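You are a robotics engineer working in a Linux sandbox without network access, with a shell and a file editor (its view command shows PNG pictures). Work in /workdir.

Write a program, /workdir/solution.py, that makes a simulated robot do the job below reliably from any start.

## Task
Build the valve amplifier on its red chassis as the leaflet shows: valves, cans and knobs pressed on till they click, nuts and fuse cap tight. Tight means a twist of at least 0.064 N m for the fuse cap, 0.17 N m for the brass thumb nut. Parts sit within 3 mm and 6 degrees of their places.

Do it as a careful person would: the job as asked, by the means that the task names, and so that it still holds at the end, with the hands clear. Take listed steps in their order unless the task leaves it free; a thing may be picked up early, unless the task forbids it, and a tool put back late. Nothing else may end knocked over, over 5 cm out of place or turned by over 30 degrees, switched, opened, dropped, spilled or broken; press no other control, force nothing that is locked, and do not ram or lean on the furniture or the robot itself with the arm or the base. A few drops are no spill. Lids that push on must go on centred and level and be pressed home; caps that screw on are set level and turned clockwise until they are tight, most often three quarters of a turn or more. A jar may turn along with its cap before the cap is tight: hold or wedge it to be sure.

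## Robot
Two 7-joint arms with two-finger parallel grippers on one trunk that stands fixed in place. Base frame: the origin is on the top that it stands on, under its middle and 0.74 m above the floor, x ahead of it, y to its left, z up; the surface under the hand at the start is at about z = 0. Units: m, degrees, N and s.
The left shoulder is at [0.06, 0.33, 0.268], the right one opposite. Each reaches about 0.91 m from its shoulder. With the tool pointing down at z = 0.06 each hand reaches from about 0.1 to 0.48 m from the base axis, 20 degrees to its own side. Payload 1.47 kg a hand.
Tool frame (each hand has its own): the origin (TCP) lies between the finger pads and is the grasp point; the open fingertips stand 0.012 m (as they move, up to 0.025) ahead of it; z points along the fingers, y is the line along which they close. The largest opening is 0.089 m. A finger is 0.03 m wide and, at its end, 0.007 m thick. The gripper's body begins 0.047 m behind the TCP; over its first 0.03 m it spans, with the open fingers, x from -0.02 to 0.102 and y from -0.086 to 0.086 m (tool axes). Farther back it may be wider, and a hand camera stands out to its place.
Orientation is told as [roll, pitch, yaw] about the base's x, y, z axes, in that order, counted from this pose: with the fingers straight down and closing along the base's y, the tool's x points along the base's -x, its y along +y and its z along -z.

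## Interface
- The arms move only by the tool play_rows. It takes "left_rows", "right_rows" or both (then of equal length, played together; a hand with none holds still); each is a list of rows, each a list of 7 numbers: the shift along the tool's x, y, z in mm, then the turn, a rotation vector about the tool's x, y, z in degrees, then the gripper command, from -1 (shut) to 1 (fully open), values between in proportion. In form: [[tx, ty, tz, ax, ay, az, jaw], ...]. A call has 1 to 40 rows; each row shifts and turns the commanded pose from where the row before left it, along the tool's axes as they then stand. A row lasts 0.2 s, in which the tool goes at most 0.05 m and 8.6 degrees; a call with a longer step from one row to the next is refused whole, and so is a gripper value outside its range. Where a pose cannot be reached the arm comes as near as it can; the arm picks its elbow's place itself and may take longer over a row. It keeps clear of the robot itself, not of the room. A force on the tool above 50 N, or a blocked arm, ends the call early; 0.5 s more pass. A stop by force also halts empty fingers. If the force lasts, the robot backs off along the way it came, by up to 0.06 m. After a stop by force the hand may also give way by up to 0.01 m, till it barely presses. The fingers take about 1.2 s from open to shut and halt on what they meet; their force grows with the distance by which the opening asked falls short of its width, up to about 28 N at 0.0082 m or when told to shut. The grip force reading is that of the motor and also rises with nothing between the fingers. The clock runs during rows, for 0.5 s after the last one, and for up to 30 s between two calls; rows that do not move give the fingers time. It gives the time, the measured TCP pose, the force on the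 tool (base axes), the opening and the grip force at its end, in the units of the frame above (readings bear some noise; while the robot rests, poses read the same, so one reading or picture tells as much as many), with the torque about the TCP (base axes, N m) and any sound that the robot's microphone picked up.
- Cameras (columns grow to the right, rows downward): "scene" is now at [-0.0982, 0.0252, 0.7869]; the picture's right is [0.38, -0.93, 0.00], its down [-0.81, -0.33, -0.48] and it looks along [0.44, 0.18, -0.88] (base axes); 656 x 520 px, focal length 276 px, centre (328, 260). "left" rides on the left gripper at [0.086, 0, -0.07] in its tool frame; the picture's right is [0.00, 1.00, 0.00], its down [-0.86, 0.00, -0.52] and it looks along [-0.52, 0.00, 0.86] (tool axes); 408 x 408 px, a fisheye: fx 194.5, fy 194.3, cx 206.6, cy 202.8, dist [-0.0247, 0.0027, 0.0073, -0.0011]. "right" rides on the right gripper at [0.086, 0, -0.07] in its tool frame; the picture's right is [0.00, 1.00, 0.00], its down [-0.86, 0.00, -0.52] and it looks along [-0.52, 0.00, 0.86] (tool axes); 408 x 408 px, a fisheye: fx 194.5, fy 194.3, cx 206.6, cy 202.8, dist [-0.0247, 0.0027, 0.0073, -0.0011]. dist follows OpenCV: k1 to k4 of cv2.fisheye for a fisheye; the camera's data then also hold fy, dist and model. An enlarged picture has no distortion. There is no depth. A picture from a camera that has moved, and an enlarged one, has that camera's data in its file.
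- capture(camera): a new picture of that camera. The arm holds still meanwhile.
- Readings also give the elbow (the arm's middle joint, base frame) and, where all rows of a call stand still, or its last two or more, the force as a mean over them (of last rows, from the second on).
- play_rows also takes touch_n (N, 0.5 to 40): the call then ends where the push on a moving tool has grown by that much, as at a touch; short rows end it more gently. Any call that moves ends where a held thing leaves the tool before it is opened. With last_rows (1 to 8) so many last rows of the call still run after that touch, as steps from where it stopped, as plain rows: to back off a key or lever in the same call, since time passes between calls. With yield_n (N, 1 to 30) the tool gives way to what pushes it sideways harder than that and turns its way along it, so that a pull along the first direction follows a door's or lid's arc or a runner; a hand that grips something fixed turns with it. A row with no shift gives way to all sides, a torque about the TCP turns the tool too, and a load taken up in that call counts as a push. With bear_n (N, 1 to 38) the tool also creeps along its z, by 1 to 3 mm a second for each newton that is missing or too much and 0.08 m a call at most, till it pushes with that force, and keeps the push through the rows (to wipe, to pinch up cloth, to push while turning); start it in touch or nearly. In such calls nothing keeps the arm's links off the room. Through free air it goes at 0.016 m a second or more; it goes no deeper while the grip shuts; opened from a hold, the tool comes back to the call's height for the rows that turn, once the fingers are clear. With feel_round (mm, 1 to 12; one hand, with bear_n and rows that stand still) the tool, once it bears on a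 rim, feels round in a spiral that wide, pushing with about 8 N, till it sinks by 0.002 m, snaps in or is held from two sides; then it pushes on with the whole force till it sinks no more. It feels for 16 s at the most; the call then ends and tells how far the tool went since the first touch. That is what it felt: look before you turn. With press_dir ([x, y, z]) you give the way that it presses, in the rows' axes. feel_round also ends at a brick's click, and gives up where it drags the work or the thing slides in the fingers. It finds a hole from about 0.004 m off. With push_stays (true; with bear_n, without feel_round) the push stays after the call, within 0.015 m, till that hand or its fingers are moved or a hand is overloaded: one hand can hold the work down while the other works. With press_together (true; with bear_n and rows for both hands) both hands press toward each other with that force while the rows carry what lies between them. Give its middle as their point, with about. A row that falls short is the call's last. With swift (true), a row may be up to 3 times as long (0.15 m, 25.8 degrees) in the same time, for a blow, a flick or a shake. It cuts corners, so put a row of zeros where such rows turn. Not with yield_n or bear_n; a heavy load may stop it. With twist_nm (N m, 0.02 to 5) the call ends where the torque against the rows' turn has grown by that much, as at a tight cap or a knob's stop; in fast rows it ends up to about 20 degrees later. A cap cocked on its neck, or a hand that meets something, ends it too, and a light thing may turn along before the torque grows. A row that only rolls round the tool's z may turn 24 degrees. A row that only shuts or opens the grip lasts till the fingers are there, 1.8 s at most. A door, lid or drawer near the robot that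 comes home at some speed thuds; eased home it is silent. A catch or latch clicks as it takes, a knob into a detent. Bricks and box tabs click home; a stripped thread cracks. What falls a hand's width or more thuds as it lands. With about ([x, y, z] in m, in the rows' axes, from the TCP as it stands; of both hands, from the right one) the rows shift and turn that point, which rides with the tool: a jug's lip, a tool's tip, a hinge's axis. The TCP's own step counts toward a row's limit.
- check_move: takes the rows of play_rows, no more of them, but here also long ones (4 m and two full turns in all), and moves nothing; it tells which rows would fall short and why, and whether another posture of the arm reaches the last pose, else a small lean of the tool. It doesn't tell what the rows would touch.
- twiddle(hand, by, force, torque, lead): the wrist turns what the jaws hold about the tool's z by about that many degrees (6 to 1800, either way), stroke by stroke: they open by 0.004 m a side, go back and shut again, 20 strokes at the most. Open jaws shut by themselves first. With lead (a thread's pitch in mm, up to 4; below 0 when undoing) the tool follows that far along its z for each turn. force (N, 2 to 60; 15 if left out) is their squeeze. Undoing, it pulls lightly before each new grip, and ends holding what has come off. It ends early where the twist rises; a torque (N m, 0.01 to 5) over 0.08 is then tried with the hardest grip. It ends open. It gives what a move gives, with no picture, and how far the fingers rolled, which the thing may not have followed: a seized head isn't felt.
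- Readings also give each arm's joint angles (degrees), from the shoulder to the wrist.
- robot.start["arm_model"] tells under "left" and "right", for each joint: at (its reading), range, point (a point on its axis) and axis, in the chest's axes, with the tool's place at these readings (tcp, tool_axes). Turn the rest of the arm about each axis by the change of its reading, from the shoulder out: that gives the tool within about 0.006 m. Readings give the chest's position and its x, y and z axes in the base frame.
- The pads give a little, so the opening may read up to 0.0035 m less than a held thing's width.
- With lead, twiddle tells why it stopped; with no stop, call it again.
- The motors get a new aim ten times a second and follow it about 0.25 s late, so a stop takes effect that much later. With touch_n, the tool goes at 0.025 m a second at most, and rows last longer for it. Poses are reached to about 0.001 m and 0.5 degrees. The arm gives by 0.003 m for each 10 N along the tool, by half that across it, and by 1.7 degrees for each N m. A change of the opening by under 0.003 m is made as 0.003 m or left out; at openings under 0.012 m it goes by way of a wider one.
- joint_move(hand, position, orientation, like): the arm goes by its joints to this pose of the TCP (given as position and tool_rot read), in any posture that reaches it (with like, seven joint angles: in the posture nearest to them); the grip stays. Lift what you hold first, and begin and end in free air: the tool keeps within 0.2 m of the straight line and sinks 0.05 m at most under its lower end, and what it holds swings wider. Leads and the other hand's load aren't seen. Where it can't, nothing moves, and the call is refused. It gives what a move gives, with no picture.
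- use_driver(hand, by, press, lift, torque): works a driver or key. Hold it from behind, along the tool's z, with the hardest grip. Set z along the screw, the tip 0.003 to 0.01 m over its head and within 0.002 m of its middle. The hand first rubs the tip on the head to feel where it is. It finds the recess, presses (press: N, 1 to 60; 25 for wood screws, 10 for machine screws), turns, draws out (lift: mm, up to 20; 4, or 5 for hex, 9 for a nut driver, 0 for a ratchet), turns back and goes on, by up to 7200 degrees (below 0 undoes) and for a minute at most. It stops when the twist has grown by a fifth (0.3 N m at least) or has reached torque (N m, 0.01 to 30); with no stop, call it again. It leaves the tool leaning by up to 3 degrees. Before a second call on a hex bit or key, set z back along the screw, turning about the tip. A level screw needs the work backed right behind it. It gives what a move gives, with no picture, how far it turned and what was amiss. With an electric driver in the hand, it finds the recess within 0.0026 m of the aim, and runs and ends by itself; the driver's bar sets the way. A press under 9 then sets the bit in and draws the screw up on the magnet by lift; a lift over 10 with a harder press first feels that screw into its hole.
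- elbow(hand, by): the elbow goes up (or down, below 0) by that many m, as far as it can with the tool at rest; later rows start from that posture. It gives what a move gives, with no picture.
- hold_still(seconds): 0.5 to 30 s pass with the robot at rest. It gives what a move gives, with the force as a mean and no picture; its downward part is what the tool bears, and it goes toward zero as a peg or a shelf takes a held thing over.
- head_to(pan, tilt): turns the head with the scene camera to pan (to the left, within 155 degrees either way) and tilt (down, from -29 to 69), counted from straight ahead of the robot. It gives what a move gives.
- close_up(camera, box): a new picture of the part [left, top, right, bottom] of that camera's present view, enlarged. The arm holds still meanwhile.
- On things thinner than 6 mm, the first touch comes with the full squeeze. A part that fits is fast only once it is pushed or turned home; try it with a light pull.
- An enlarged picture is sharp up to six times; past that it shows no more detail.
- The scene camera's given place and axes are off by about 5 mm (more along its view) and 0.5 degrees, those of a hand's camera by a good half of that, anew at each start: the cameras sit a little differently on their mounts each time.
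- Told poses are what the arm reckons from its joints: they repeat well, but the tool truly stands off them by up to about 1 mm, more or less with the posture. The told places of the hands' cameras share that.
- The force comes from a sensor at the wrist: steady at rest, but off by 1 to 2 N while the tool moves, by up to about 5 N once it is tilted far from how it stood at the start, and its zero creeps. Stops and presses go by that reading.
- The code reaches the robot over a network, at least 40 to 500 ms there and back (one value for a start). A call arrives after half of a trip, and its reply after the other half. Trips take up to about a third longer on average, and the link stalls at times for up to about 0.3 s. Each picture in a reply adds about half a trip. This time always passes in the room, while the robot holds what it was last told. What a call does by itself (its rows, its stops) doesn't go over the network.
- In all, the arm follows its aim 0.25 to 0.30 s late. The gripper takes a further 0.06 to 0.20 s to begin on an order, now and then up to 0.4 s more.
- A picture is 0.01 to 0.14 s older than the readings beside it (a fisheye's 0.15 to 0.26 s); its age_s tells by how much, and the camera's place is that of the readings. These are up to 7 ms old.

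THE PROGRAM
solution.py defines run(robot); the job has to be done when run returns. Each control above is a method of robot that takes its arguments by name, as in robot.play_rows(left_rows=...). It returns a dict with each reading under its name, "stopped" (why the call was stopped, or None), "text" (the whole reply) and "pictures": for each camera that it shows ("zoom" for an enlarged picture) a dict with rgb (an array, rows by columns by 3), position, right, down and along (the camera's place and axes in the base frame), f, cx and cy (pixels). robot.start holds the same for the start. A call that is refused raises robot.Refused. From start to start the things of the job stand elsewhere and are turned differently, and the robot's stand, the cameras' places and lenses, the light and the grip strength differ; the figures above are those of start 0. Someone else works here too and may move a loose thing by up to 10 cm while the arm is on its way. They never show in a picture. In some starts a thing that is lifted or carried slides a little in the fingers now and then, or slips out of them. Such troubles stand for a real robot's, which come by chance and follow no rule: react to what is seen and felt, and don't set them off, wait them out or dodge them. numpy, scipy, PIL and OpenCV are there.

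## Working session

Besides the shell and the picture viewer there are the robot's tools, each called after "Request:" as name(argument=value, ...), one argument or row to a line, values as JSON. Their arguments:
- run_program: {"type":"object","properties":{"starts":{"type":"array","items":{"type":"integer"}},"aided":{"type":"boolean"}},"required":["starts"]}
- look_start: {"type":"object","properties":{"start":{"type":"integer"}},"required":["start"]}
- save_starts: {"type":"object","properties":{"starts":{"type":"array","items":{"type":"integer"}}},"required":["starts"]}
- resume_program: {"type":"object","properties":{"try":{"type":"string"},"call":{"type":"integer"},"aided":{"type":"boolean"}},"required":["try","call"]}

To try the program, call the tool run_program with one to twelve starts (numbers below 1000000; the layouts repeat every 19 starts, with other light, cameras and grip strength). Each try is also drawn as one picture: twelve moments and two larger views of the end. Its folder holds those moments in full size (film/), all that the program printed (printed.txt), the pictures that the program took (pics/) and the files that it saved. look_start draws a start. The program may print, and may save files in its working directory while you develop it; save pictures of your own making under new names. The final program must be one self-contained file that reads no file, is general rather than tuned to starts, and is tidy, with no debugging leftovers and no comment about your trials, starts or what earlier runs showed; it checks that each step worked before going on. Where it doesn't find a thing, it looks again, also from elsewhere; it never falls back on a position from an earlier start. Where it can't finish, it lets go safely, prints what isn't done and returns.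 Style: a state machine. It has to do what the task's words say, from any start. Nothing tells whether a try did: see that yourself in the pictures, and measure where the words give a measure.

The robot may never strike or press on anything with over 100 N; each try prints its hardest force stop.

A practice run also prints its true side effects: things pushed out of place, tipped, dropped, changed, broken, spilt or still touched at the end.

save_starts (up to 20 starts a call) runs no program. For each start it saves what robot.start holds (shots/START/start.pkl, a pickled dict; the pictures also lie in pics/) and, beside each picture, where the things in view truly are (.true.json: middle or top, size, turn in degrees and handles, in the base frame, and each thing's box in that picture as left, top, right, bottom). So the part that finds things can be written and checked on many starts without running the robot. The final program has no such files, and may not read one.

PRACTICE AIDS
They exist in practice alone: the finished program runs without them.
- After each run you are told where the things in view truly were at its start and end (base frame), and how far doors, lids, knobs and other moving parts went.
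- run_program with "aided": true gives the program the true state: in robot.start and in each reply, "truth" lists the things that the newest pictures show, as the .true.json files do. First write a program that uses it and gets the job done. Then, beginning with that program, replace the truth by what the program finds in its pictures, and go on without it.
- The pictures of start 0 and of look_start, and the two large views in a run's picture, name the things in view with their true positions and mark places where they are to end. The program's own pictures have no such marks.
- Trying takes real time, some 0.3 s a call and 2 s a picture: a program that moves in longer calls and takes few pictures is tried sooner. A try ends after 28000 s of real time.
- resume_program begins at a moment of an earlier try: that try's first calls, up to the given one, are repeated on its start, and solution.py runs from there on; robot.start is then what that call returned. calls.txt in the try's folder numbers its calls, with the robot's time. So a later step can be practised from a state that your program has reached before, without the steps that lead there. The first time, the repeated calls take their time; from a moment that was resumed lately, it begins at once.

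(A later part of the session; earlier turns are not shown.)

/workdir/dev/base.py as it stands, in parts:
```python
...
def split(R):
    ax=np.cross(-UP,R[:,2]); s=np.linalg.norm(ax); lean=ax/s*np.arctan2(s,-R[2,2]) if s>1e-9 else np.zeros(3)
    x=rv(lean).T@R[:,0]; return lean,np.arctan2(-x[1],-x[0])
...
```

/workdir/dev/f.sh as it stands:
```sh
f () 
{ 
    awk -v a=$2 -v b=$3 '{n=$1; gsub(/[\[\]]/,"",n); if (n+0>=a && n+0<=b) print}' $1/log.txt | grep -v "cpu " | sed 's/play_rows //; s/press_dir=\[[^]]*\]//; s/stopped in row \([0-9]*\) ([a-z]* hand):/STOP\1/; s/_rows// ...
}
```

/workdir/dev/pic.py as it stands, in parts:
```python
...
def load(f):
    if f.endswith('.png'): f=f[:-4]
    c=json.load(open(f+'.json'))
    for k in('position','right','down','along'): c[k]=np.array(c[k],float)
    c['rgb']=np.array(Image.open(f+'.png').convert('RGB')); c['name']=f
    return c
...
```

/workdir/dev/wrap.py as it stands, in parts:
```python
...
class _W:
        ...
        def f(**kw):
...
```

```bash
cd /workdir/runs; . ../dev/f.sh; f 028_start123 518 560 250 | grep -v "==\|check_move\|close_up" | head -36; for s in 126 128; do grep -n "touch_n=4" 028_start$s/log.txt | tail -2 | cut -c1-220; done; for s in 125 133 134 135; do grep -A8 "== TIGHTEN fuse cap" 028_start$s/log.txt | grep touch_n | cut -c1-220; done; grep -h -A8 "== TIGHTEN fuse cap" 027*/log.txt | grep touch_n | cut -c1-220
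```

```text
518 923.4 left=14 bear_n=3   L [215.9,134.3,109.8] [0.1,0.1,-0.2] F[0.8,0.3,0.1] T[-0.06,0.11,0.0] w22.7/28.1 q[62,-36,-13,169,-10,47,-121]
519 928.5 left=3 bear_n=5  feel_round=4  L [215.7,135.4,98.9] [-0.2,0.5,0.0] F[1.6,-0.9,0.6] T[-0.05,0.07,0.0] w22.7/27.2 q[62,-34,-14,170,-10,44,-122] the left tool went since the first touch: [-0.0004, 0.0015, -0.0057] STOP3 it sank and bears again
520 929.7 left=1  L [215.7,135.5,98.9] [-0.2,0.5,0.0] F[0.9,0.2,0.0] T[-0.06,0.14,0.0] w33.2/0.0 q[62,-34,-14,170,-10,44,-122]
521 930.8 left=2  L [215.5,135.5,148.6] [-0.3,0.5,0.0] F[1.0,0.3,0.0] T[-0.08,0.14,0.0] w33.2/0.1 q[62,-42,-12,165,-9,57,-122]
523 933.3 left=7 swift=True  L [244.4,299.3,229.2] [0.3,0.2,20.1] F[0.9,0.4,0.1] T[-0.09,0.13,-0.01] w33.2/0.0 q[41,-68,-21,160,-20,87,-126]
   [524] CHASSIS 274.3 224.7 -90.16 ([0.275, 0.225, 0.077], -90.0) 
526 938.3 left=14 swift=True  L [216.0,134.9,124.4] [0.1,0.2,-155.0] F[0.9,0.4,0.1] T[-0.09,0.13,0.0] w33.2/0.1 q[7,-52,48,165,41,63,44]
527 940.4 left=9 touch_n=4  L [216.8,135.1,108.0] [0.2,0.2,-155.1] F[0.0,0.7,0.9] T[-0.11,0.05,-0.01] w33.2/0.1 q[6,-50,51,167,44,59,43] STOP8 the force on the tool changed by as much as was asked
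   [527] SETBACK the fingers met something on their way to the part
528 941.5 left=2  L [217.0,134.5,168.8] [0.3,0.1,-155.1] F[0.7,0.2,0.2] T[-0.06,0.1,-0.01] w33.2/0.1 q[6,-57,42,161,36,72,44]
530 944.8 left=12 swift=True  L [225.3,331.7,228.3] [0.2,0.2,44.8] F[0.8,0.3,0.2] T[-0.08,0.12,0.0] w33.2/0.1 q[33,-75,-21,162,-20,92,-109]
   [531] CHASSIS 274.2 224.8 -90.17 ([0.275, 0.225, 0.077], -90.0) 
533 949.7 left=13 swift=True  L [215.6,136.1,123.9] [-0.1,0.0,-155.0] F[0.7,0.3,0.1] T[-0.08,0.09,-0.01] w33.2/0.2 q[6,-52,48,165,41,63,44]
534 951.8 left=9 touch_n=4  L [216.0,134.6,108.3] [0.0,0.0,-155.1] F[0.4,0.7,0.7] T[-0.12,0.09,0.0] w33.2/0.0 q[6,-50,51,166,44,60,43] STOP8 the force on the tool changed by as much as was asked
   [534] SETBACK the fingers met something on their way to the part
535 953.0 left=3  L [216.1,134.9,168.2] [0.1,0.0,-155.1] F[1.0,0.5,0.0] T[-0.1,0.15,-0.01] w33.2/0.1 q[6,-57,42,160,36,72,44]
537 956.4 left=12 swift=True  L [223.3,331.6,229.4] [0.1,-0.1,45.1] F[1.0,0.2,0.0] T[-0.05,0.14,-0.01] w33.2/0.0 q[33,-76,-21,162,-20,93,-108]
   [538] CHASSIS 274.0 225.0 -90.18 ([0.275, 0.225, 0.077], -90.0) 
540 961.0 left=12 swift=True  L [215.1,135.4,124.0] [-0.1,-0.1,-155.1] F[1.0,0.3,0.1] T[-0.07,0.14,0.0] w33.2/0.1 q[6,-53,48,165,42,63,44]
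541 963.1 left=9 touch_n=4  L [216.0,134.7,108.3] [0.1,0.0,-155.2] F[-0.1,0.8,0.9] T[-0.14,0.05,-0.02] w33.2/0.1 q[6,-50,51,166,44,59,43] STOP8 the force on the tool changed by as much as was asked
   [541] SETBACK the fingers met something on their way to the part
542 964.4 left=3  L [216.0,135.1,169.1] [0.3,0.0,-155.1] F[0.9,0.5,-0.1] T[-0.1,0.12,-0.01] w33.2/0.1 q[6,-57,41,161,36,72,44]
544 967.8 left=12 swift=True  L [223.9,331.8,228.7] [0.3,0.0,44.9] F[0.9,0.4,0.0] T[-0.09,0.13,-0.01] w33.2/0.0 q[34,-76,-21,162,-21,93,-108]
   [545] CHASSIS 274.0 225.1 -90.18 ([0.275, 0.225, 0.077], -90.0) 
547 972.6 left=13 swift=True  L [215.8,135.3,123.8] [0.0,0.2,-154.9] F[0.9,0.4,0.0] T[-0.08,0.13,-0.01] w33.2/0.0 q[6,-53,48,165,42,63,44]
548 974.7 left=9 touch_n=4  L [216.3,135.3,108.1] [0.1,0.2,-154.9] F[0.4,0.5,0.5] T[-0.09,0.08,-0.01] w33.2/0.0 q[6,-50,51,166,44,59,43] STOP8 the force on the tool changed by as much as was asked
   [548] SETBACK the fingers met something on their way to the part
549 976.0 left=3  L [216.5,135.0,168.7] [0.2,0.2,-154.9] F[0.8,0.3,0.2] T[-0.06,0.11,-0.01] w33.2/0.1 q[6,-57,42,161,36,72,45]
551 979.3 left=12 swift=True  L [223.9,332.2,228.2] [0.1,0.3,45.1] F[0.9,0.3,0.0] T[-0.07,0.13,-0.01] w33.2/0.0 q[33,-76,-21,162,-20,93,-108]
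   [552] CHASSIS 274.0 225.2 -90.16 ([0.275, 0.225, 0.077], -90.0) 
554 983.9 left=12 swift=True  L [215.9,136.0,123.2] [-0.2,0.1,-155.1] F[1.0,0.3,-0.2] T[-0.07,0.13,-0.01] w33.2/0.1 q[7,-52,48,165,41,63,44]
555 986.5 left=9 touch_n=4  L [215.5,134.6,100.5] [-0.2,0.2,-155.2] F[0.7,0.4,-0.4] T[-0.07,0.14,-0.01] w33.2/0.1 q[6,-49,52,167,45,57,43] STOP9 the force on the tool changed by as much as was asked
556 987.8 left=1  L [215.3,135.0,100.3] [-0.2,0.2,-155.2] F[0.1,2.1,-0.1] T[-0.04,0.15,0.0] w22.7/27.9 q[6,-49,52,167,45,58,43]
557 989.4 left=5 bear_n=4  twist_nm=0.12  L [214.9,135.3,100.0] [-0.3,0.4,165.0] F[-1.6,4.7,3.8] T[0.17,0.19,0.01] w22.7/28.0 q[13,-44,45,168,38,52,9]
558 990.9 left=1  L [214.9,135.2,100.0] [-0.4,0.4,165.0] F[0.9,0.4,-0.2] T[-0.09,0.14,-0.01] w32.7/0.0 q[13,-44,45,168,37,52,9]
559 992.5 left=5 swift=True  L [215.2,134.9,98.7] [-0.3,0.1,-155.1] F[-0.5,0.1,-1.1] T[-0.03,0.11,-0.05] w32.7/0.1 q[7,-47,52,167,44,56,44]
953:639 1116.1 play_rows left_rows=9 touch_n=4  L [217.3,134.5,108.3] [0.0,0.1,-155.0] F[0.1,0.5,1.9] T[-0.07,0.05,-0.01] w34.4/0.0 q[19,-41,37,168,30,51,54] stopped in row 7 (left hand): the force on the tool changed by
967:646 1127.9 play_rows left_rows=9 touch_n=4  L [217.2,135.0,102.9] [0.1,0.1,-155.0] F[-1.2,1.8,2.2] T[-0.13,-0.04,0.01] w34.4/0.1 q[19,-40,38,168,31,50,54] stopped in row 9 (left hand): the force on the tool changed b
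958:634 1224.1 play_rows left_rows=9 touch_n=4  L [217.4,134.5,108.5] [0.1,-0.1,-154.8] F[-1.0,0.1,0.3] T[0.02,-0.09,0.01] w32.3/0.1 q[7,-48,49,166,42,58,45] stopped in row 7 (left hand): the force on the tool changed by
972:641 1236.9 play_rows left_rows=9 touch_n=4  L [216.9,134.4,108.1] [-0.1,-0.1,-155.1] F[-1.5,0.9,-0.8] T[-0.05,-0.09,0.02] w32.3/0.0 q[8,-48,48,166,41,57,45] stopped in row 8 (left hand): the force on the tool changed
531 914.1 play_rows left_rows=9 touch_n=4  L [216.8,135.6,98.3] [0.0,-0.2,25.0] F[0.3,0.3,0.8] T[-0.05,0.03,0.01] w32.8/0.1 q[53,-33,-2,170,-2,43,-103]
521 1065.1 play_rows right_rows=9 touch_n=4  R [185.9,228.6,97.7] [-0.1,-0.2,134.7] F[0.1,0.8,0.1] T[-0.1,0.02,0.01] w32.8/0.1 q[66,28,12,102,-7,51,128] hardest press of base, trunk or arm so far: 57 N stops so far: 2
542 1028.9 play_rows left_rows=9 touch_n=4  L [226.8,124.1,101.3] [0.2,0.3,-155.3] F[-0.5,-0.2,-0.1] T[0.03,-0.06,0.0] w33.9/0.1 q[18,-36,38,166,29,47,54] stopped in row 9 (left hand): the force on the tool changed by as
601 1087.9 play_rows left_rows=9 touch_n=4  L [386.8,129.0,97.9] [-0.3,-15.3,119.8] F[0.2,-0.8,-0.2] T[0.11,0.02,-0.01] w33.4/0.1 q[19,6,16,132,-10,57,-19]
582 1123.8 play_rows left_rows=9 touch_n=4  L [215.7,133.5,98.4] [-0.1,0.0,25.0] F[-0.2,-0.4,0.0] T[0.02,-0.07,0.0] w33.2/0.0 q[57,-33,-7,170,-5,43,-100]
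801 1494.7 play_rows left_rows=9 touch_n=4  L [216.3,134.0,98.2] [0.1,0.1,24.9] F[-0.2,-0.1,-0.1] T[-0.01,-0.03,0.02] w33.2/0.1 q[118,-79,-69,163,-67,85,-53]
819 1522.4 play_rows left_rows=8 touch_n=4  L [216.8,133.8,98.3] [-0.3,0.3,24.8] F[-0.5,-0.2,-0.3] T[0.01,-0.08,0.02] w32.8/0.1 q[116,-77,-68,164,-66,83,-54]
966 1732.7 play_rows left_rows=9 touch_n=4  L [216.6,133.7,99.1] [0.1,-0.2,24.8] F[-0.3,-0.3,-0.2] T[0.02,-0.07,0.01] w33.2/0.1 q[110,-63,-64,165,-58,71,-60]
525 998.6 play_rows right_rows=8 touch_n=4  R [222.3,260.9,98.6] [0.1,-14.9,-55.2] F[0.1,1.2,-0.4] T[-0.2,0.03,-0.05] w33.3/0.1 q[98,48,-30,74,10,73,-54]
614 1047.3 play_rows left_rows=9 touch_n=4  L [402.2,185.7,98.1] [0.2,-15.1,145.0] F[0.1,0.0,-0.2] T[0.03,0.03,-0.02] w33.1/0.1 q[8,4,16,134,-4,57,-8]
1250 1529.2 play_rows left_rows=9 touch_n=4  L [384.3,181.5,97.4] [0.1,-15.2,115.0] F[1.3,-0.5,-0.4] T[0.09,0.22,0.06] w32.7/0.1 q[-19,0,48,139,-11,54,-28]
513 1002.8 play_rows right_rows=9 touch_n=4  R [203.0,269.0,98.0] [0.1,0.1,-69.9] F[-0.1,-0.2,-0.2] T[0.08,0.0,-0.01] w33.1/0.1 q[106,43,-39,88,29,60,-51]
```

```bash
cd /workdir/dev; cat r1.py; python r1.py 028_start124:514,517 028_start124:529 2>&1 | tail -3; ls ../runs/028_start124/ ../runs/028_start124/film
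```

```text
# usage: r1.py run:n,n,n run:n ... -> sheet of recorded pictures
from lib import *
import cv2
ims=[]
for a in sys.argv[1:]:
    run,ns=a.split(':'); rec={r['n']:r for r in pickle.load(open(glob.glob(f'/workdir/runs/{run}/rec.pkl')[0],'rb'))}
    if ns.isalpha() or '_' in ns: ns=[n for n,r in rec.items() if r['tag']==ns]
    else: ns=map(int,ns.split(','))
    for n in ns:
        im=cv2.resize(rec[n]['pic']['rgb'],(300,300),interpolation=cv2.INTER_AREA); cv2.putText(im,f'{run[-3:]}:{n}',(2,12),0,.45,(255,0,255),1,cv2.LINE_AA); ims.append(im)
sheet(ims)
    im=cv2.resize(rec[n]['pic']['rgb'],(300,300),interpolation=cv2.INTER_AREA); cv2.putText(im,f'{run[-3:]}:{n}',(2,12),0,.45,(255,0,255),1,cv2.LINE_AA); ims.append(im)
                  ~~~^^^
KeyError: 517
../runs/028_start124/:
calls.txt
film
film.png
log.txt
pics
printed.txt
rec.pkl
solution.py

../runs/028_start124/film:
00_0s.png
01_43s.png
02_107s.png
03_153s.png
04_217s.png
05_340s.png
06_468s.png
07_714s.png
08_836s.png
09_982s.png
10_1213s.png
11_1345s.png
```

```bash
cd /workdir; python - <<'E'
from PIL import Image
import glob
for r in ('028_start124','028_start126','028_start128'):
    print([ (f.split('/')[-1],Image.open(f).size) for f in sorted(glob.glob(f'runs/{r}/film/*'))[-3:]])
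ims=[Image.open(f) for f in (sorted(glob.glob('runs/028_start124/film/*'))[-2],sorted(glob.glob('runs/028_start126/film/*'))[-2],sorted(glob.glob('runs/028_start128/film/*'))[-2])]
W=sum(i.width for i in ims); o=Image.new('RGB',(W,ims[0].height)); x=0
for i in ims: o.paste(i,(x,0)); x+=i.width
o.save('pics/m.png')
E
```

```text
[('09_982s.png', (640, 400)), ('10_1213s.png', (640, 400)), ('11_1345s.png', (640, 400))]
[('09_845s.png', (640, 400)), ('10_989s.png', (640, 400)), ('11_1132s.png', (640, 400))]
[('09_945s.png', (640, 400)), ('10_1107s.png', (640, 400)), ('11_1242s.png', (640, 400))]
```

View /workdir/pics/m.png

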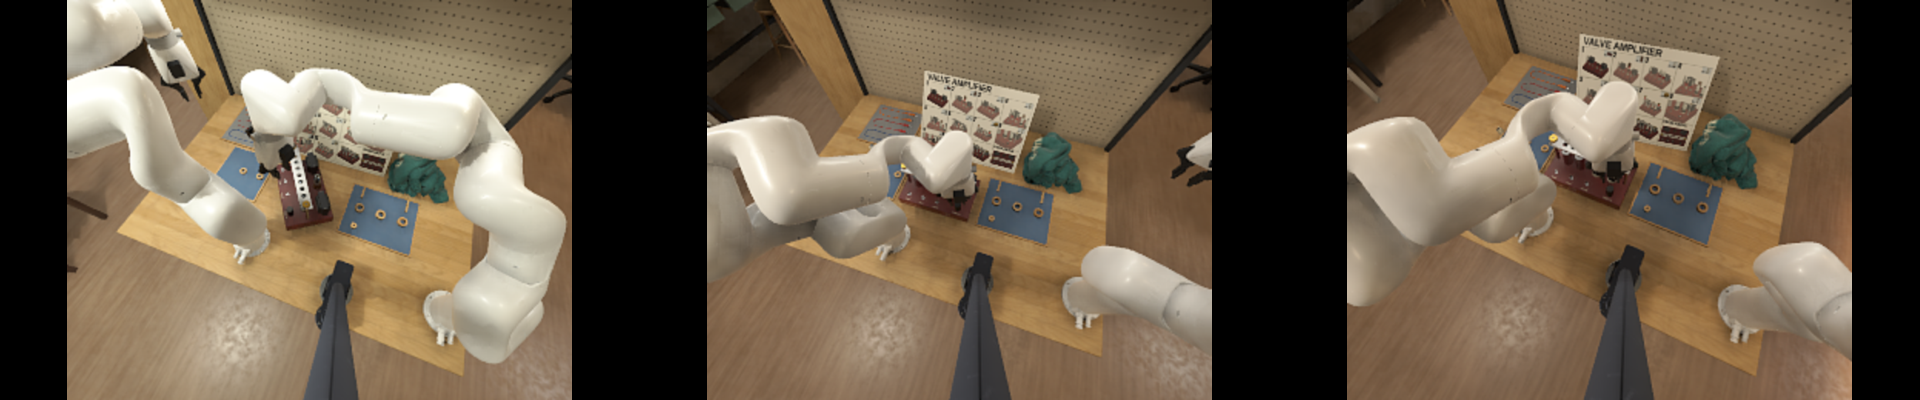

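Request:
save_starts(
  starts=[131,150,169,188,207,226,245,264,140,141,142,143,144,145,146,147,148,149,151,152],
)

```text
shots/131: start.pkl, pics/000_scene.true.json, pics/000_right.true.json, pics/000_left.true.json
shots/150: start.pkl, pics/000_scene.true.json, pics/000_right.true.json, pics/000_left.true.json
shots/169: start.pkl, pics/000_scene.true.json, pics/000_right.true.json, pics/000_left.true.json
shots/188: start.pkl, pics/000_scene.true.json, pics/000_right.true.json, pics/000_left.true.json
shots/207: start.pkl, pics/000_scene.true.json, pics/000_right.true.json, pics/000_left.true.json
shots/226: start.pkl, pics/000_scene.true.json, pics/000_right.true.json, pics/000_left.true.json
shots/245: start.pkl, pics/000_scene.true.json, pics/000_right.true.json, pics/000_left.true.json
shots/264: start.pkl, pics/000_scene.true.json, pics/000_right.true.json, pics/000_left.true.json
shots/140: start.pkl, pics/000_scene.true.json, pics/000_right.true.json, pics/000_left.true.json
shots/141: start.pkl, pics/000_scene.true.json, pics/000_right.true.json, pics/000_left.true.json
shots/142: start.pkl, pics/000_scene.true.json, pics/000_right.true.json, pics/000_left.true.json
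shots/143: start.pkl, pics/000_scene.true.json, pics/000_right.true.json, pics/000_left.true.json
shots/144: start.pkl, pics/000_scene.true.json, pics/000_right.true.json, pics/000_left.true.json
shots/145: start.pkl, pics/000_scene.true.json, pics/000_right.true.json, pics/000_left.true.json
shots/146: start.pkl, pics/000_scene.true.json, pics/000_right.true.json, pics/000_left.true.json
shots/147: start.pkl, pics/000_scene.true.json, pics/000_right.true.json, pics/000_left.true.json
shots/148: start.pkl, pics/000_scene.true.json, pics/000_right.true.json, pics/000_left.true.json
shots/149: start.pkl, pics/000_scene.true.json, pics/000_right.true.json, pics/000_left.true.json
shots/151: start.pkl, pics/000_scene.true.json, pics/000_right.true.json, pics/000_left.true.json
shots/152: start.pkl, pics/000_scene.true.json, pics/000_right.true.json, pics/000_left.true.json
```

```bash
cd /workdir/runs; . ../dev/f.sh; f 028_start130 268 316 300 | grep -v "== \(RECOVER\|DECIDE\)\|close_up" | cut -c1-290 | head -60
```

```text
269 497.6 check_move right=7  every row is in reach
270 501.0 right=7 swift=True  R [384.1,-166.6,225.5] [0.1,0.0,167.0] F[-0.2,0.0,0.2] T[0.0,-0.05,0.0] w38.0/0.1 q[21,-20,5,138,2,63,38] stops so far: 1, the hardest at 50 N
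   [271] INSPECT valve guard [375.5 -70.8  21.4] -> [375.5 -70.9  20.4] [-0.0, 1.0, 0.0] s2.04 err[ 0.5 -0.9  0.4] tilt 90/0
   [271] == PICK guard
272 501.0 check_move right=14  every row is in reach
273 505.3 right=9 swift=True  R [375.7,-70.7,57.8] [0.0,0.3,-89.5] F[-0.4,0.4,0.2] T[-0.04,-0.06,0.0] w54.0/0.1 q[34,6,5,142,-1,32,-51] stops so far: 1, the hardest at 50 N
274 507.9 right=8 touch_n=4  R [375.8,-70.0,36.3] [0.2,-0.2,-90.1] F[-0.6,0.1,0.1] T[0.0,-0.09,0.0] w54.0/0.0 q[35,10,5,142,-2,28,-49] stops so far: 1, the hardest at 50 N
275 509.6 right=1  R [375.7,-69.9,36.4] [0.2,-0.2,-90.1] F[-0.7,-0.1,0.2] T[0.15,-0.06,0.02] w38.0/28.0 q[35,10,5,142,-2,28,-49] stops so far: 1, the hardest at 50 N
276 510.9 right=2  R [375.3,-70.5,86.3] [0.2,-0.2,-90.1] F[-0.5,0.0,-1.5] T[0.02,-0.06,0.0] w38.0/27.8 q[34,2,5,141,-1,37,-50] stops so far: 1, the hardest at 50 N
   [276]  R phi90[-14,16]x-1
   [276] == FIT guard
277 510.9 check_move right=11  every row is in reach
278 514.9 right=11 swift=True  R [268.2,329.1,208.7] [-0.3,0.0,-149.8] F[-0.4,-0.2,-1.1] T[0.03,-0.06,0.0] w38.0/27.8 q[69,54,9,39,-7,87,44] stops so far: 1, the hardest at 50 N
   [279] CHASSIS 284.9 203.5 175.99 ([0.284, 0.204, 0.077], 176.0) 
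280 514.9 check_move right=7  every row is in reach
281 517.6 right=4 swift=True  R [286.6,208.3,192.6] [0.0,-0.3,175.7] F[-0.4,0.2,-1.9] T[-0.02,-0.06,0.01] w38.0/28.1 q[64,24,4,92,-2,65,72] stops so far: 1, the hardest at 50 N
   [282] HOLD phi90[-14,16]x-1  err[-3.4 -0.6  5.6] tilt 90/0 -> phi91[-15,16]x-1  err[-3.8 -0.6 -5.4] tilt 92/0
283 519.5 right=2 touch_n=4  R [285.3,208.4,186.6] [0.3,1.5,175.9] F[-0.3,0.1,-1.5] T[0.0,-0.04,0.01] w38.0/28.2 q[65,24,4,93,-3,64,74] stops so far: 1, the hardest at 50 N
284 522.8 right=12 bear_n=3   R [285.4,209.0,178.4] [0.2,1.0,175.9] F[0.1,0.0,1.0] T[0.03,0.19,0.01] w38.0/27.8 q[64,24,4,93,-3,63,73] stops so far: 1, the hardest at 50 N
285 529.5 right=3 bear_n=6  feel_round=4  R [280.3,209.0,159.2] [0.4,4.1,176.0] F[-1.3,-0.3,0.9] T[0.02,0.22,0.1] w38.0/27.9 q[66,24,3,96,-6,59,77] the right tool went since the first touch: [-0.0049, -0.0005, -0.0183] stops so far: 1, the hardest at 50 N STOP3 it sank and bears again, or 
   [286] HOLD phi91[-15,16]x-1  err[-4.  -0.2 -5.8] tilt 87/0 -> phi91[-15,16]x-1  err[-4.  -0.2 -5.8] tilt 87/0
   [286] SETBACK the part did not go home
287 531.6 right=3  R [280.4,208.4,218.4] [0.4,4.2,176.0] F[-0.8,0.1,-1.7] T[0.0,-0.11,0.01] w38.0/28.2 q[66,21,4,91,-6,67,76] stops so far: 1, the hardest at 50 N
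   [288] HOLD phi91[-15,16]x-1  err[-3.9  0.2 -6.6] tilt 87/0 -> phi91[-15,16]x-1  err[-3.9  0.2 -6.6] tilt 87/0
   [288] == FIT guard
289 531.6 check_move right=4  every row is in reach
290 534.9 right=4 swift=True  R [272.5,322.7,208.4] [0.0,-0.2,-144.0] F[-0.7,0.0,-2.2] T[0.0,-0.08,0.0] w38.0/28.6 q[67,52,11,43,-9,86,39] stops so far: 1, the hardest at 50 N
   [291] CHASSIS 284.9 203.3 176.01 ([0.284, 0.204, 0.077], 176.0) 
292 534.9 check_move right=7  every row is in reach
293 537.8 right=4 swift=True  R [286.5,207.6,203.4] [-0.4,1.4,176.1] F[-0.6,0.3,-2.0] T[-0.01,-0.09,0.01] w38.0/27.9 q[63,22,5,92,-4,65,74] stops so far: 1, the hardest at 50 N
   [294] HOLD phi91[-15,16]x-1  err[-4.1 -0.2 -5.6] tilt 90/3 -> phi91[-15,16]x-1  err[-4.1 -0.2 -5.6] tilt 90/3
295 540.6 right=6 touch_n=4  R [285.5,208.8,187.4] [0.2,1.6,176.2] F[-0.7,0.5,-1.6] T[-0.06,-0.1,0.01] w38.0/28.1 q[64,24,5,93,-4,64,74] stops so far: 1, the hardest at 50 N
296 543.9 right=12 bear_n=3   R [285.4,209.3,179.8] [0.1,1.7,175.9] F[-0.4,0.9,1.3] T[-0.02,-0.39,0.08] w38.0/28.2 q[64,24,5,93,-4,62,74] stops so far: 1, the hardest at 50 N
297 551.1 right=3 bear_n=6  feel_round=5  R [280.9,210.1,159.4] [0.5,-1.7,175.9] F[0.7,0.2,0.6] T[-0.01,-0.11,0.01] w38.0/27.8 q[62,26,6,93,-2,62,73] the right tool went since the first touch: [-0.0046, 0.001, -0.018] stops so far: 1, the hardest at 50 N STOP3 it sank and bears again, or i
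   [298] HOLD phi91[-15,16]x-1  err[-4.1  0.  -5.5] tilt 93/0 -> phi91[-15,16]x-1  err[-4.1  0.  -5.5] tilt 93/0
   [298] SETBACK the part did not go home
299 553.3 right=3  R [280.3,209.8,218.6] [0.6,-1.7,175.9] F[-0.7,0.3,-1.8] T[-0.03,-0.1,0.01] w38.0/27.7 q[62,23,7,88,-1,70,73] stops so far: 1, the hardest at 50 N
   [300] HOLD phi91[-15,16]x-1  err[-5.7 -0.3 -6.3] tilt 93/0 -> phi91[-15,16]x-1  err[-5.7 -0.3 -6.3] tilt 93/0
   [300] == FIT guard
301 553.3 check_move right=4  every row is in reach
302 557.1 right=4 swift=True  R [274.0,321.7,208.9] [-0.1,0.0,-144.3] F[-0.6,0.1,-1.6] T[-0.01,-0.08,0.01] w38.0/27.9 q[67,52,12,44,-10,85,40] stops so far: 1, the hardest at 50 N
   [303] CHASSIS 285.0 203.2 176.03 ([0.284, 0.204, 0.077], 176.0) 
304 557.1 check_move right=6  every row is in reach
305 559.9 right=3 swift=True  R [286.6,207.2,203.2] [0.2,1.4,175.9] F[-0.4,0.4,-1.9] T[-0.04,-0.04,0.01] w38.0/27.9 q[62,23,7,91,-4,66,74] stops so far: 1, the hardest at 50 N
   [306] HOLD phi91[-15,16]x-1  err[-4.  -0.9 -5.8] tilt 90/3 -> phi91[-15,16]x-1  err[-4.  -0.9 -5.8] tilt 90/3
307 562.7 right=6 touch_n=4  R [286.1,209.2,186.4] [-0.2,1.1,176.5] F[-0.8,0.2,-1.7] T[-0.02,-0.11,0.01] w38.0/28.2 q[62,24,7,93,-4,63,74] stops so far: 1, the hardest at 50 N
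308 566.0 right=12 bear_n=3   R [285.4,209.3,180.1] [-0.2,0.6,176.5] F[0.1,0.2,1.2] T[0.02,0.19,0.0] w38.0/28.0 q[62,24,7,93,-4,62,73] stops so far: 1, the hardest at 50 N
309 577.5 right=3 bear_n=6  feel_round=5  R [280.2,208.8,158.8] [0.4,4.5,175.9] F[-2.0,0.0,0.6] T[0.03,-0.25,-0.05] w38.0/28.7 q[64,24,6,96,-8,59,78] the right tool went since the first touch: [-0.0059, -0.0007, -0.0184] stops so far: 1, the hardest at 50 N STOP3 it sank and bears again, o
   [310] HOLD phi91[-15,16]x-1  err[-3.9  0.5 -6.2] tilt 87/0 -> phi91[-15,16]x-1  err[-3.9  0.5 -6.2] tilt 87/0
   [310] SETBACK the part did not go home
311 579.8 right=3  R [280.3,208.6,218.2] [0.5,4.5,175.8] F[-0.7,-0.1,-1.6] T[0.02,-0.11,0.01] w38.0/28.0 q[64,22,7,91,-7,67,77] stops so far: 1, the hardest at 50 N
   [312] HOLD phi91[-15,16]x-1  err[-3.8  0.3 -6.8] tilt 87/0 -> phi91[-15,16]x-1  err[-3.8  0.3 -6.8] tilt 87/0
   [312] == PUT_DOWN guard
   [312] SETBACK found nowhere to put the part down
313 582.0 right=3  R [280.1,208.6,278.3] [0.5,4.4,175.8] F[-0.6,0.1,-2.0] T[0.0,-0.09,0.0] w38.0/28.0 q[64,20,7,82,-7,77,76] stops so far: 1, the hardest at 50 N
   [314] HOLD phi91[-15,16]x-1  err[-4.1  0.3 -6.7] tilt 87/0 -> phi91[-15,16]x-1  err[-4.1  0.3 -6.7] tilt 87/0
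   [314] == PUT_DOWN guard
   [314] SETBACK found nowhere to put the part down
   [315] HOLD phi91[-15,16]x-1  err[-4.1  0.3 -6.7] tilt 87/0 -> phi91[-15,16]x-1  err[-4.1  0.3 -6.7] tilt 87/0
   [315] == PUT_DOWN guard
```

```bash
cd /workdir/runs; . ../dev/f.sh; f 028_start136 150 220 260 | grep -v "close_up\|check_move\|swift" | sed 's/ q\[[^]]*\]//' | head -64; grep -n "stops so far: 1" 028_start130/log.txt | head -1 | cut -c1-500
```

```text
   [151] HOLD phi-90[-36,-6]x-21  err[ 0.5 -1.9  1.1] tilt 45/45 -> phi-90[-36,-6]x-21  err[ 0.5 -1.9  1.1] tilt 45/45
152 199.8 right=2  R [308.6,-101.9,292.9] [-45.2,0.0,179.7] F[-0.5,0.4,0.1] T[-0.05,-0.05,-0.05] w45.2/0.1
153 203.0 right=12 touch_n=4  R [308.5,-78.2,269.6] [-45.4,0.5,179.7] F[-0.3,0.2,0.5] T[-0.07,-0.03,-0.04] w45.2/0.0
154 204.6 right=1  R [308.5,-78.2,269.6] [-45.4,0.5,179.7] F[-0.2,1.0,0.8] T[-0.19,0.04,-0.14] w20.8/28.2
155 205.8 left=1  L [308.5,-30.4,248.6] [0.2,-44.7,-90.3] F[0.1,-0.4,-1.2] T[-0.07,0.0,-0.02] w30.4/0.0
156 206.8 left=2  L [308.4,12.5,290.7] [0.4,-44.7,-90.4] F[0.5,0.2,-1.6] T[-0.19,0.05,-0.07] w30.4/0.0
   [156]  R phi0[2,39]x-0
   [156] == DECIDE first small valve
   [156] == FIT first small valve
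   [160] CHASSIS 275.2 224.7 -89.78 ([0.275, 0.225, 0.077], -90.0) 
   [163] HOLD phi0[2,39]x-0  err[-0.3 -0.1  2.9] tilt 0/1 -> phi0[7,44]x-0  err[-0.3 -0.1 -1.9] tilt 0/1
164 220.3 right=4 touch_n=4  R [269.4,304.5,118.0] [0.2,0.6,109.8] F[0.1,0.0,0.0] T[-0.02,0.02,0.0] w20.8/27.3
165 238.1 right=3 bear_n=28  feel_round=4  R [269.6,305.2,107.3] [0.1,-0.3,110.4] F[-2.2,-0.1,7.7] T[0.02,0.11,0.03] w20.8/27.7 the right tool went since the first touch: [-0.0003, -0.0004, -0.0031]
166 240.7 right=10 bear_n=38   R [269.3,308.7,93.3] [0.0,-0.9,110.6] F[-8.1,-9.1,32.6] T[-0.24,0.24,0.0] w20.8/27.9 heard: snap
167 242.1 right=1  R [269.1,308.5,93.3] [0.0,-1.0,110.6] F[-0.2,-0.1,0.1] T[0.0,-0.03,0.0] w30.4/0.0
168 243.3 right=2  R [272.1,303.6,118.4] [0.0,0.4,110.0] F[-0.1,0.1,0.2] T[-0.01,-0.01,0.0] w30.8/0.0
   [168] == CHOOSE second small valve
   [168] == INSPECT second small valve
   [174] INSPECT small valve [330.1 406.7  19.1] -> [329.4 406.7  19.5] [0.67, 0.74, -0.01] s1.17 err[ 1.4  0.7 -0.5] tilt 91/90
   [174] == PICK second small valve
177 260.1 left=11 touch_n=4  L [346.0,424.8,39.8] [0.1,-45.7,-132.5] F[2.0,0.6,0.4] T[0.01,0.15,-0.17] w36.4/0.1
178 261.4 left=1  L [345.8,424.8,39.7] [0.1,-45.7,-132.4] F[1.9,0.9,0.2] T[-0.04,0.16,-0.15] w20.8/28.1
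179 262.4 left=2  L [346.3,424.6,89.5] [0.1,-45.7,-132.4] F[2.2,1.3,-0.4] T[-0.11,0.22,-0.14] w20.8/27.7
   [179]  L phi45[-4,43]x-3
   [179] == DECIDE second small valve
   [179] == PUT_DOWN second small valve
182 270.1 left=14 touch_n=4  L [244.4,-40.2,64.6] [0.1,45.3,80.3] F[0.3,-0.5,-1.0] T[-0.03,0.05,-0.07] w20.8/28.1 STOP12 the force on the tool changed by as much as was asked
183 271.3 left=1  L [244.3,-40.3,64.5] [0.2,45.3,80.3] F[0.7,-0.4,-1.2] T[-0.07,0.1,-0.1] w30.8/0.0
184 272.3 left=2  L [243.4,-39.4,114.3] [0.2,45.3,80.3] F[0.3,-0.2,-0.9] T[-0.07,0.04,-0.06] w30.8/0.0
   [184] == CHOOSE second small valve
   [184] == INSPECT second small valve
186 277.8 elbow hand=right by=0.1  R [401.7,-452.0,278.7] [-0.1,0.0,160.4] F[-0.1,0.0,-0.1] T[0.01,0.0,0.01] w30.4/0.0
187 279.2 joint_move hand=right position=[0.4, -0.45, 0.28] orientation=[-0.1, 0.0, 160.4] like=[-19.99, -22.91, 0.0, 130.83, 0.0, 72.08, 0.01]  R [402.3,-451.8,278.2] [-0.3,0.1,160.4] F[-0.1,0.0,-0.1] T[0.0,-0.01,0.0] w30.4/0.0
   [193] INSPECT small valve [240.9 -60.5  40.5] -> [240.9 -65.4  26.8] [-0.77, 0.57, 0.3] s0.95 err[  1.9  -2.4 -10.2] tilt 73/0
   [193] == PICK second small valve
196 292.8 right=15 touch_n=4  R [258.4,-77.9,40.3] [-0.3,-17.3,143.9] F[0.0,-0.2,0.1] T[0.03,-0.02,0.0] w36.4/0.1
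197 294.2 right=1  R [258.2,-78.1,40.0] [-0.3,-17.3,143.9] F[-0.5,-0.2,0.0] T[0.02,-0.07,-0.01] w19.2/28.2
198 295.2 right=2  R [258.8,-78.0,89.9] [-0.3,-17.3,143.9] F[0.0,-0.1,-0.4] T[0.04,0.0,0.01] w19.2/27.7
   [198]  R phi-90[-32,-2]x-17
   [198] == DECIDE second small valve
   [198] == PASS_OVER second small valve
   [203] HOLD phi-90[-32,-2]x-17  err[ -0.3   2.3 -10.7] tilt 45/27 -> phi-90[-32,-2]x-17  err[ -0.3   2.3 -10.7] tilt 45/27
204 301.2 left=2  L [310.9,73.6,291.2] [45.4,-0.2,179.6] F[0.0,-0.1,-0.7] T[-0.05,0.01,-0.02] w44.8/0.2
205 303.9 left=10 touch_n=4  L [311.3,55.2,276.1] [45.6,-0.1,179.6] F[0.2,-0.3,0.0] T[-0.1,0.03,-0.06] w44.8/0.3 STOP10 the force on the tool changed by as much as was asked
   [205] SETBACK the second hand met something on its way to the part
   [205] == RECOVER second small valve
206 305.3 left=3  L [312.1,112.8,331.5] [45.6,-0.1,179.7] F[0.6,-0.1,-1.5] T[-0.15,0.05,-0.08] w44.8/0.0
   [207] HOLD phi-90[-32,-2]x-17  err[-0.4  5.4 -9.5] tilt 46/42 -> phi-90[-32,-2]x-17  err[-0.4  5.4 -9.5] tilt 46/42
   [207] == DECIDE second small valve
   [207] == PASS_OVER second small valve
   [213] HOLD phi-90[-32,-2]x-17  err[-0.3  5.8 -9.2] tilt 45/43 -> phi-90[-32,-2]x-17  err[-0.3  5.8 -9.2] tilt 45/43
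214 313.1 left=2  L [310.1,73.1,293.0] [44.8,-0.2,179.8] F[-0.1,-0.2,-1.2] T[-0.1,-0.02,-0.01] w44.8/0.2
215 315.8 left=10 touch_n=4  L [310.3,54.7,275.2] [44.9,-0.2,179.8] F[0.2,0.1,-1.1] T[-0.11,0.03,-0.05] w44.8/0.0 STOP10 the force on the tool changed by as much as was asked
216 316.6 left=1  L [310.2,55.7,275.4] [44.9,-0.2,179.9] F[0.5,-0.5,-1.4] T[-0.1,0.04,-0.06] w44.8/0.0
217 318.2 left=1  L [310.2,55.7,275.5] [44.8,0.0,179.9] F[0.0,-0.3,-1.3] T[-0.1,-0.01,-0.01] w0.0/22.4
   [217] SETBACK the second hand did not get hold of the part
   [217] == RECOVER second small valve
218 319.4 left=1  L [310.3,55.9,275.6] [44.8,0.0,179.9] F[0.2,0.3,-0.9] T[-0.09,0.03,-0.05] w8.0/0.1
219 320.6 left=3  L [309.9,112.9,333.0] [44.9,0.1,-180.0] F[0.2,-0.3,-1.0] T[-0.08,0.01,-0.03] w8.0/0.1
   [220] HOLD phi-90[-32,-2]x-17  err[-0.   5.9 -9.7] tilt 45/44 -> phi-90[-32,-2]x-17  err[-0.   5.9 -9.7] tilt 45/44
   [220] == DECIDE second small valve
   [220] == PASS_OVER second small valve
403:263 491.9 play_rows right_rows=10 bear_n=38 press_dir=[-0.03, 0.01, 1.0]  R [319.5,206.0,99.6] [-0.3,1.4,-152.9] F[0.9,3.0,-3.1] T[0.03,-0.04,0.01] w27.7/27.7 q[57,31,9,97,-6,51,41] heard: snap stops so far: 1, the hardest at 50 N stopped in row 4 (right hand): the force on the tool passed its limit at 50 N (the readings are from after the stop)
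```

```bash
cd /workdir; python - <<'E'
import pickle,glob,numpy as np
for S in [17,131,150,169,188,207,226,245,264,140,141,142,143,144,145,146,147,148,149,151,152]+list(range(17))+[18]:
    s=pickle.load(open(f'shots/{S}/start.pkl','rb'))
    print(S,S%19,np.round(np.array(s['left_position'])*1e3).astype(int).tolist(),np.round(s['left_tool_rot']).astype(int).tolist(),np.round(s['left_joint angles']).astype(int).tolist(),np.round(np.array(s['right_position'])*1e3).astype(int).tolist(),np.round(s['right_joint angles']).astype(int).tolist())
E
```

```text
17 17 [69, 730, 345] [0, 0, 0] [-84, -15, -4, 113, -1, 82, 92] [384, 75, 354] [47, 8, 4, 86, -1, 86, -128]
131 17 [322, 332, 370] [0, 0, 0] [53, -52, -29, 127, -23, 100, -150] [462, 11, 350] [32, 10, 10, 84, -2, 85, -139]
150 17 [348, 430, 373] [0, 0, 0] [-43, -34, 16, 122, 9, 91, 150] [389, 45, 326] [44, 4, 4, 96, 0, 80, -131]
169 17 [410, 493, 312] [0, 0, 0] [-59, -21, 29, 121, 10, 78, 146] [463, 12, 305] [30, 10, 12, 92, -2, 78, -138]
188 17 [398, 466, 343] [0, 0, 0] [-35, -22, 10, 120, 4, 82, 154] [462, 20, 337] [36, 11, 6, 86, -1, 83, -138]
207 17 [351, 537, 376] [0, 0, 0] [-44, -23, 6, 115, 2, 88, 142] [462, 27, 291] [33, 12, 9, 92, -2, 76, -137]
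226 17 [377, 550, 299] [0, 0, 0] [-48, -18, 12, 124, 4, 75, 141] [391, 30, 326] [42, 2, 5, 99, 0, 80, -132]
245 17 [370, 499, 347] [0, 0, 0] [-51, -26, 17, 121, 7, 84, 144] [463, 21, 348] [33, 12, 9, 83, -2, 86, -138]
264 17 [69, 730, 275] [0, 0, 0] [-86, -15, -3, 124, -1, 70, 92] [384, 72, 325] [47, 8, 4, 92, 0, 80, -128]
140 7 [399, 514, 275] [0, 0, 0] [-57, -20, 25, 127, 9, 71, 144] [392, 13, 367] [42, 0, 4, 94, 0, 86, -134]
141 8 [398, 415, 346] [0, 0, 0] [-31, -26, 13, 122, 6, 84, 160] [386, 65, 360] [45, 7, 6, 86, -1, 86, -129]
142 9 [426, 457, 298] [0, 0, 0] [-32, -18, 11, 124, 4, 74, 158] [388, 54, 365] [46, 6, 4, 88, 0, 87, -130]
143 10 [380, 516, 326] [0, 0, 0] [-65, -24, 28, 122, 11, 81, 139] [386, 68, 331] [48, 7, 3, 92, 0, 81, -129]
144 11 [414, 489, 286] [0, 0, 0] [-49, -19, 22, 125, 7, 73, 149] [455, 81, 296] [43, 19, 4, 82, -1, 80, -133]
145 12 [368, 449, 338] [0, 0, 0] [-35, -29, 11, 126, 5, 83, 153] [386, 63, 298] [46, 6, 5, 98, 0, 76, -129]
146 13 [356, 455, 359] [0, 0, 0] [-37, -31, 10, 123, 5, 87, 151] [390, 30, 320] [43, 2, 4, 100, 0, 78, -132]
147 14 [68, 731, 344] [0, 0, 0] [-87, -15, -2, 114, 0, 82, 92] [462, 28, 330] [36, 12, 6, 85, -1, 83, -137]
148 15 [187, 710, 326] [0, 0, 0] [-72, -15, 0, 117, 0, 78, 108] [385, 69, 355] [48, 8, 3, 87, 0, 86, -129]
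149 16 [410, 475, 331] [0, 0, 0] [-33, -20, 8, 120, 3, 80, 155] [462, 15, 290] [29, 10, 13, 94, -2, 76, -138]
151 18 [283, 424, 290] [0, 0, 0] [-45, -50, 15, 145, 11, 84, 144] [390, 29, 359] [43, 2, 4, 93, 0, 85, -132]
152 0 [411, 526, 349] [0, 0, 0] [-43, -15, 12, 112, 3, 82, 148] [390, 37, 359] [44, 3, 5, 92, 0, 85, -132]
0 0 [379, 492, 348] [0, 0, 0] [-40, -24, 11, 120, 4, 84, 149] [455, 86, 285] [43, 19, 4, 83, -1, 78, -133]
1 1 [357, 483, 358] [0, 0, 0] [-38, -28, 8, 122, 4, 86, 149] [389, 46, 295] [44, 4, 6, 101, -1, 75, -131]
2 2 [348, 500, 376] [0, 0, 0] [-58, -29, 20, 118, 10, 90, 139] [386, 64, 328] [43, 6, 8, 93, -1, 81, -129]
3 3 [385, 526, 374] [0, 0, 0] [-60, -20, 23, 112, 8, 88, 141] [389, 46, 346] [44, 4, 6, 92, 0, 83, -131]
4 4 [413, 515, 292] [0, 0, 0] [-47, -16, 17, 122, 5, 73, 148] [392, 14, 370] [40, 0, 6, 93, 0, 86, -134]
5 5 [364, 506, 338] [0, 0, 0] [-40, -25, 8, 123, 3, 82, 147] [390, 36, 334] [44, 3, 4, 96, 0, 81, -132]
6 6 [68, 730, 376] [0, 0, 0] [-86, -14, -2, 108, 0, 87, 92] [389, 48, 360] [45, 5, 4, 89, 0, 86, -131]
7 7 [378, 518, 335] [0, 0, 0] [-60, -24, 23, 120, 9, 82, 140] [456, 76, 277] [40, 18, 7, 86, -2, 76, -133]
8 8 [428, 465, 325] [0, 0, 0] [-28, -17, 6, 118, 2, 79, 158] [385, 69, 313] [47, 7, 4, 95, 0, 78, -129]
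9 9 [410, 506, 282] [0, 0, 0] [-55, -18, 25, 125, 8, 72, 146] [460, 54, 267] [40, 15, 4, 91, -1, 74, -135]
10 10 [68, 730, 360] [0, 0, 0] [-86, -15, -2, 111, 0, 84, 92] [454, 91, 283] [44, 20, 4, 82, -1, 78, -132]
11 11 [390, 509, 335] [0, 0, 0] [-62, -23, 27, 119, 10, 82, 142] [392, 6, 356] [41, -1, 4, 97, 0, 84, -135]
12 12 [187, 710, 275] [0, 0, 0] [-71, -15, 0, 125, 0, 70, 109] [462, 19, 299] [30, 11, 12, 92, -2, 77, -137]
13 13 [392, 451, 341] [0, 0, 0] [-44, -26, 18, 122, 8, 83, 152] [385, 74, 351] [48, 8, 4, 86, -1, 85, -128]
14 14 [68, 730, 313] [0, 0, 0] [-87, -15, -2, 119, 0, 76, 92] [462, 22, 325] [32, 11, 11, 87, -2, 82, -137]
15 15 [327, 502, 376] [0, 0, 0] [-56, -32, 16, 120, 8, 91, 138] [455, 81, 306] [27, 20, 24, 80, -8, 82, -129]
16 16 [68, 731, 336] [0, 0, 0] [-87, -15, -2, 115, 0, 80, 92] [387, 58, 292] [46, 6, 5, 100, 0, 75, -130]
18 18 [397, 436, 324] [0, 0, 0] [-51, -28, 26, 124, 12, 81, 150] [386, 67, 324] [46, 7, 5, 93, -1, 80, -129]
```

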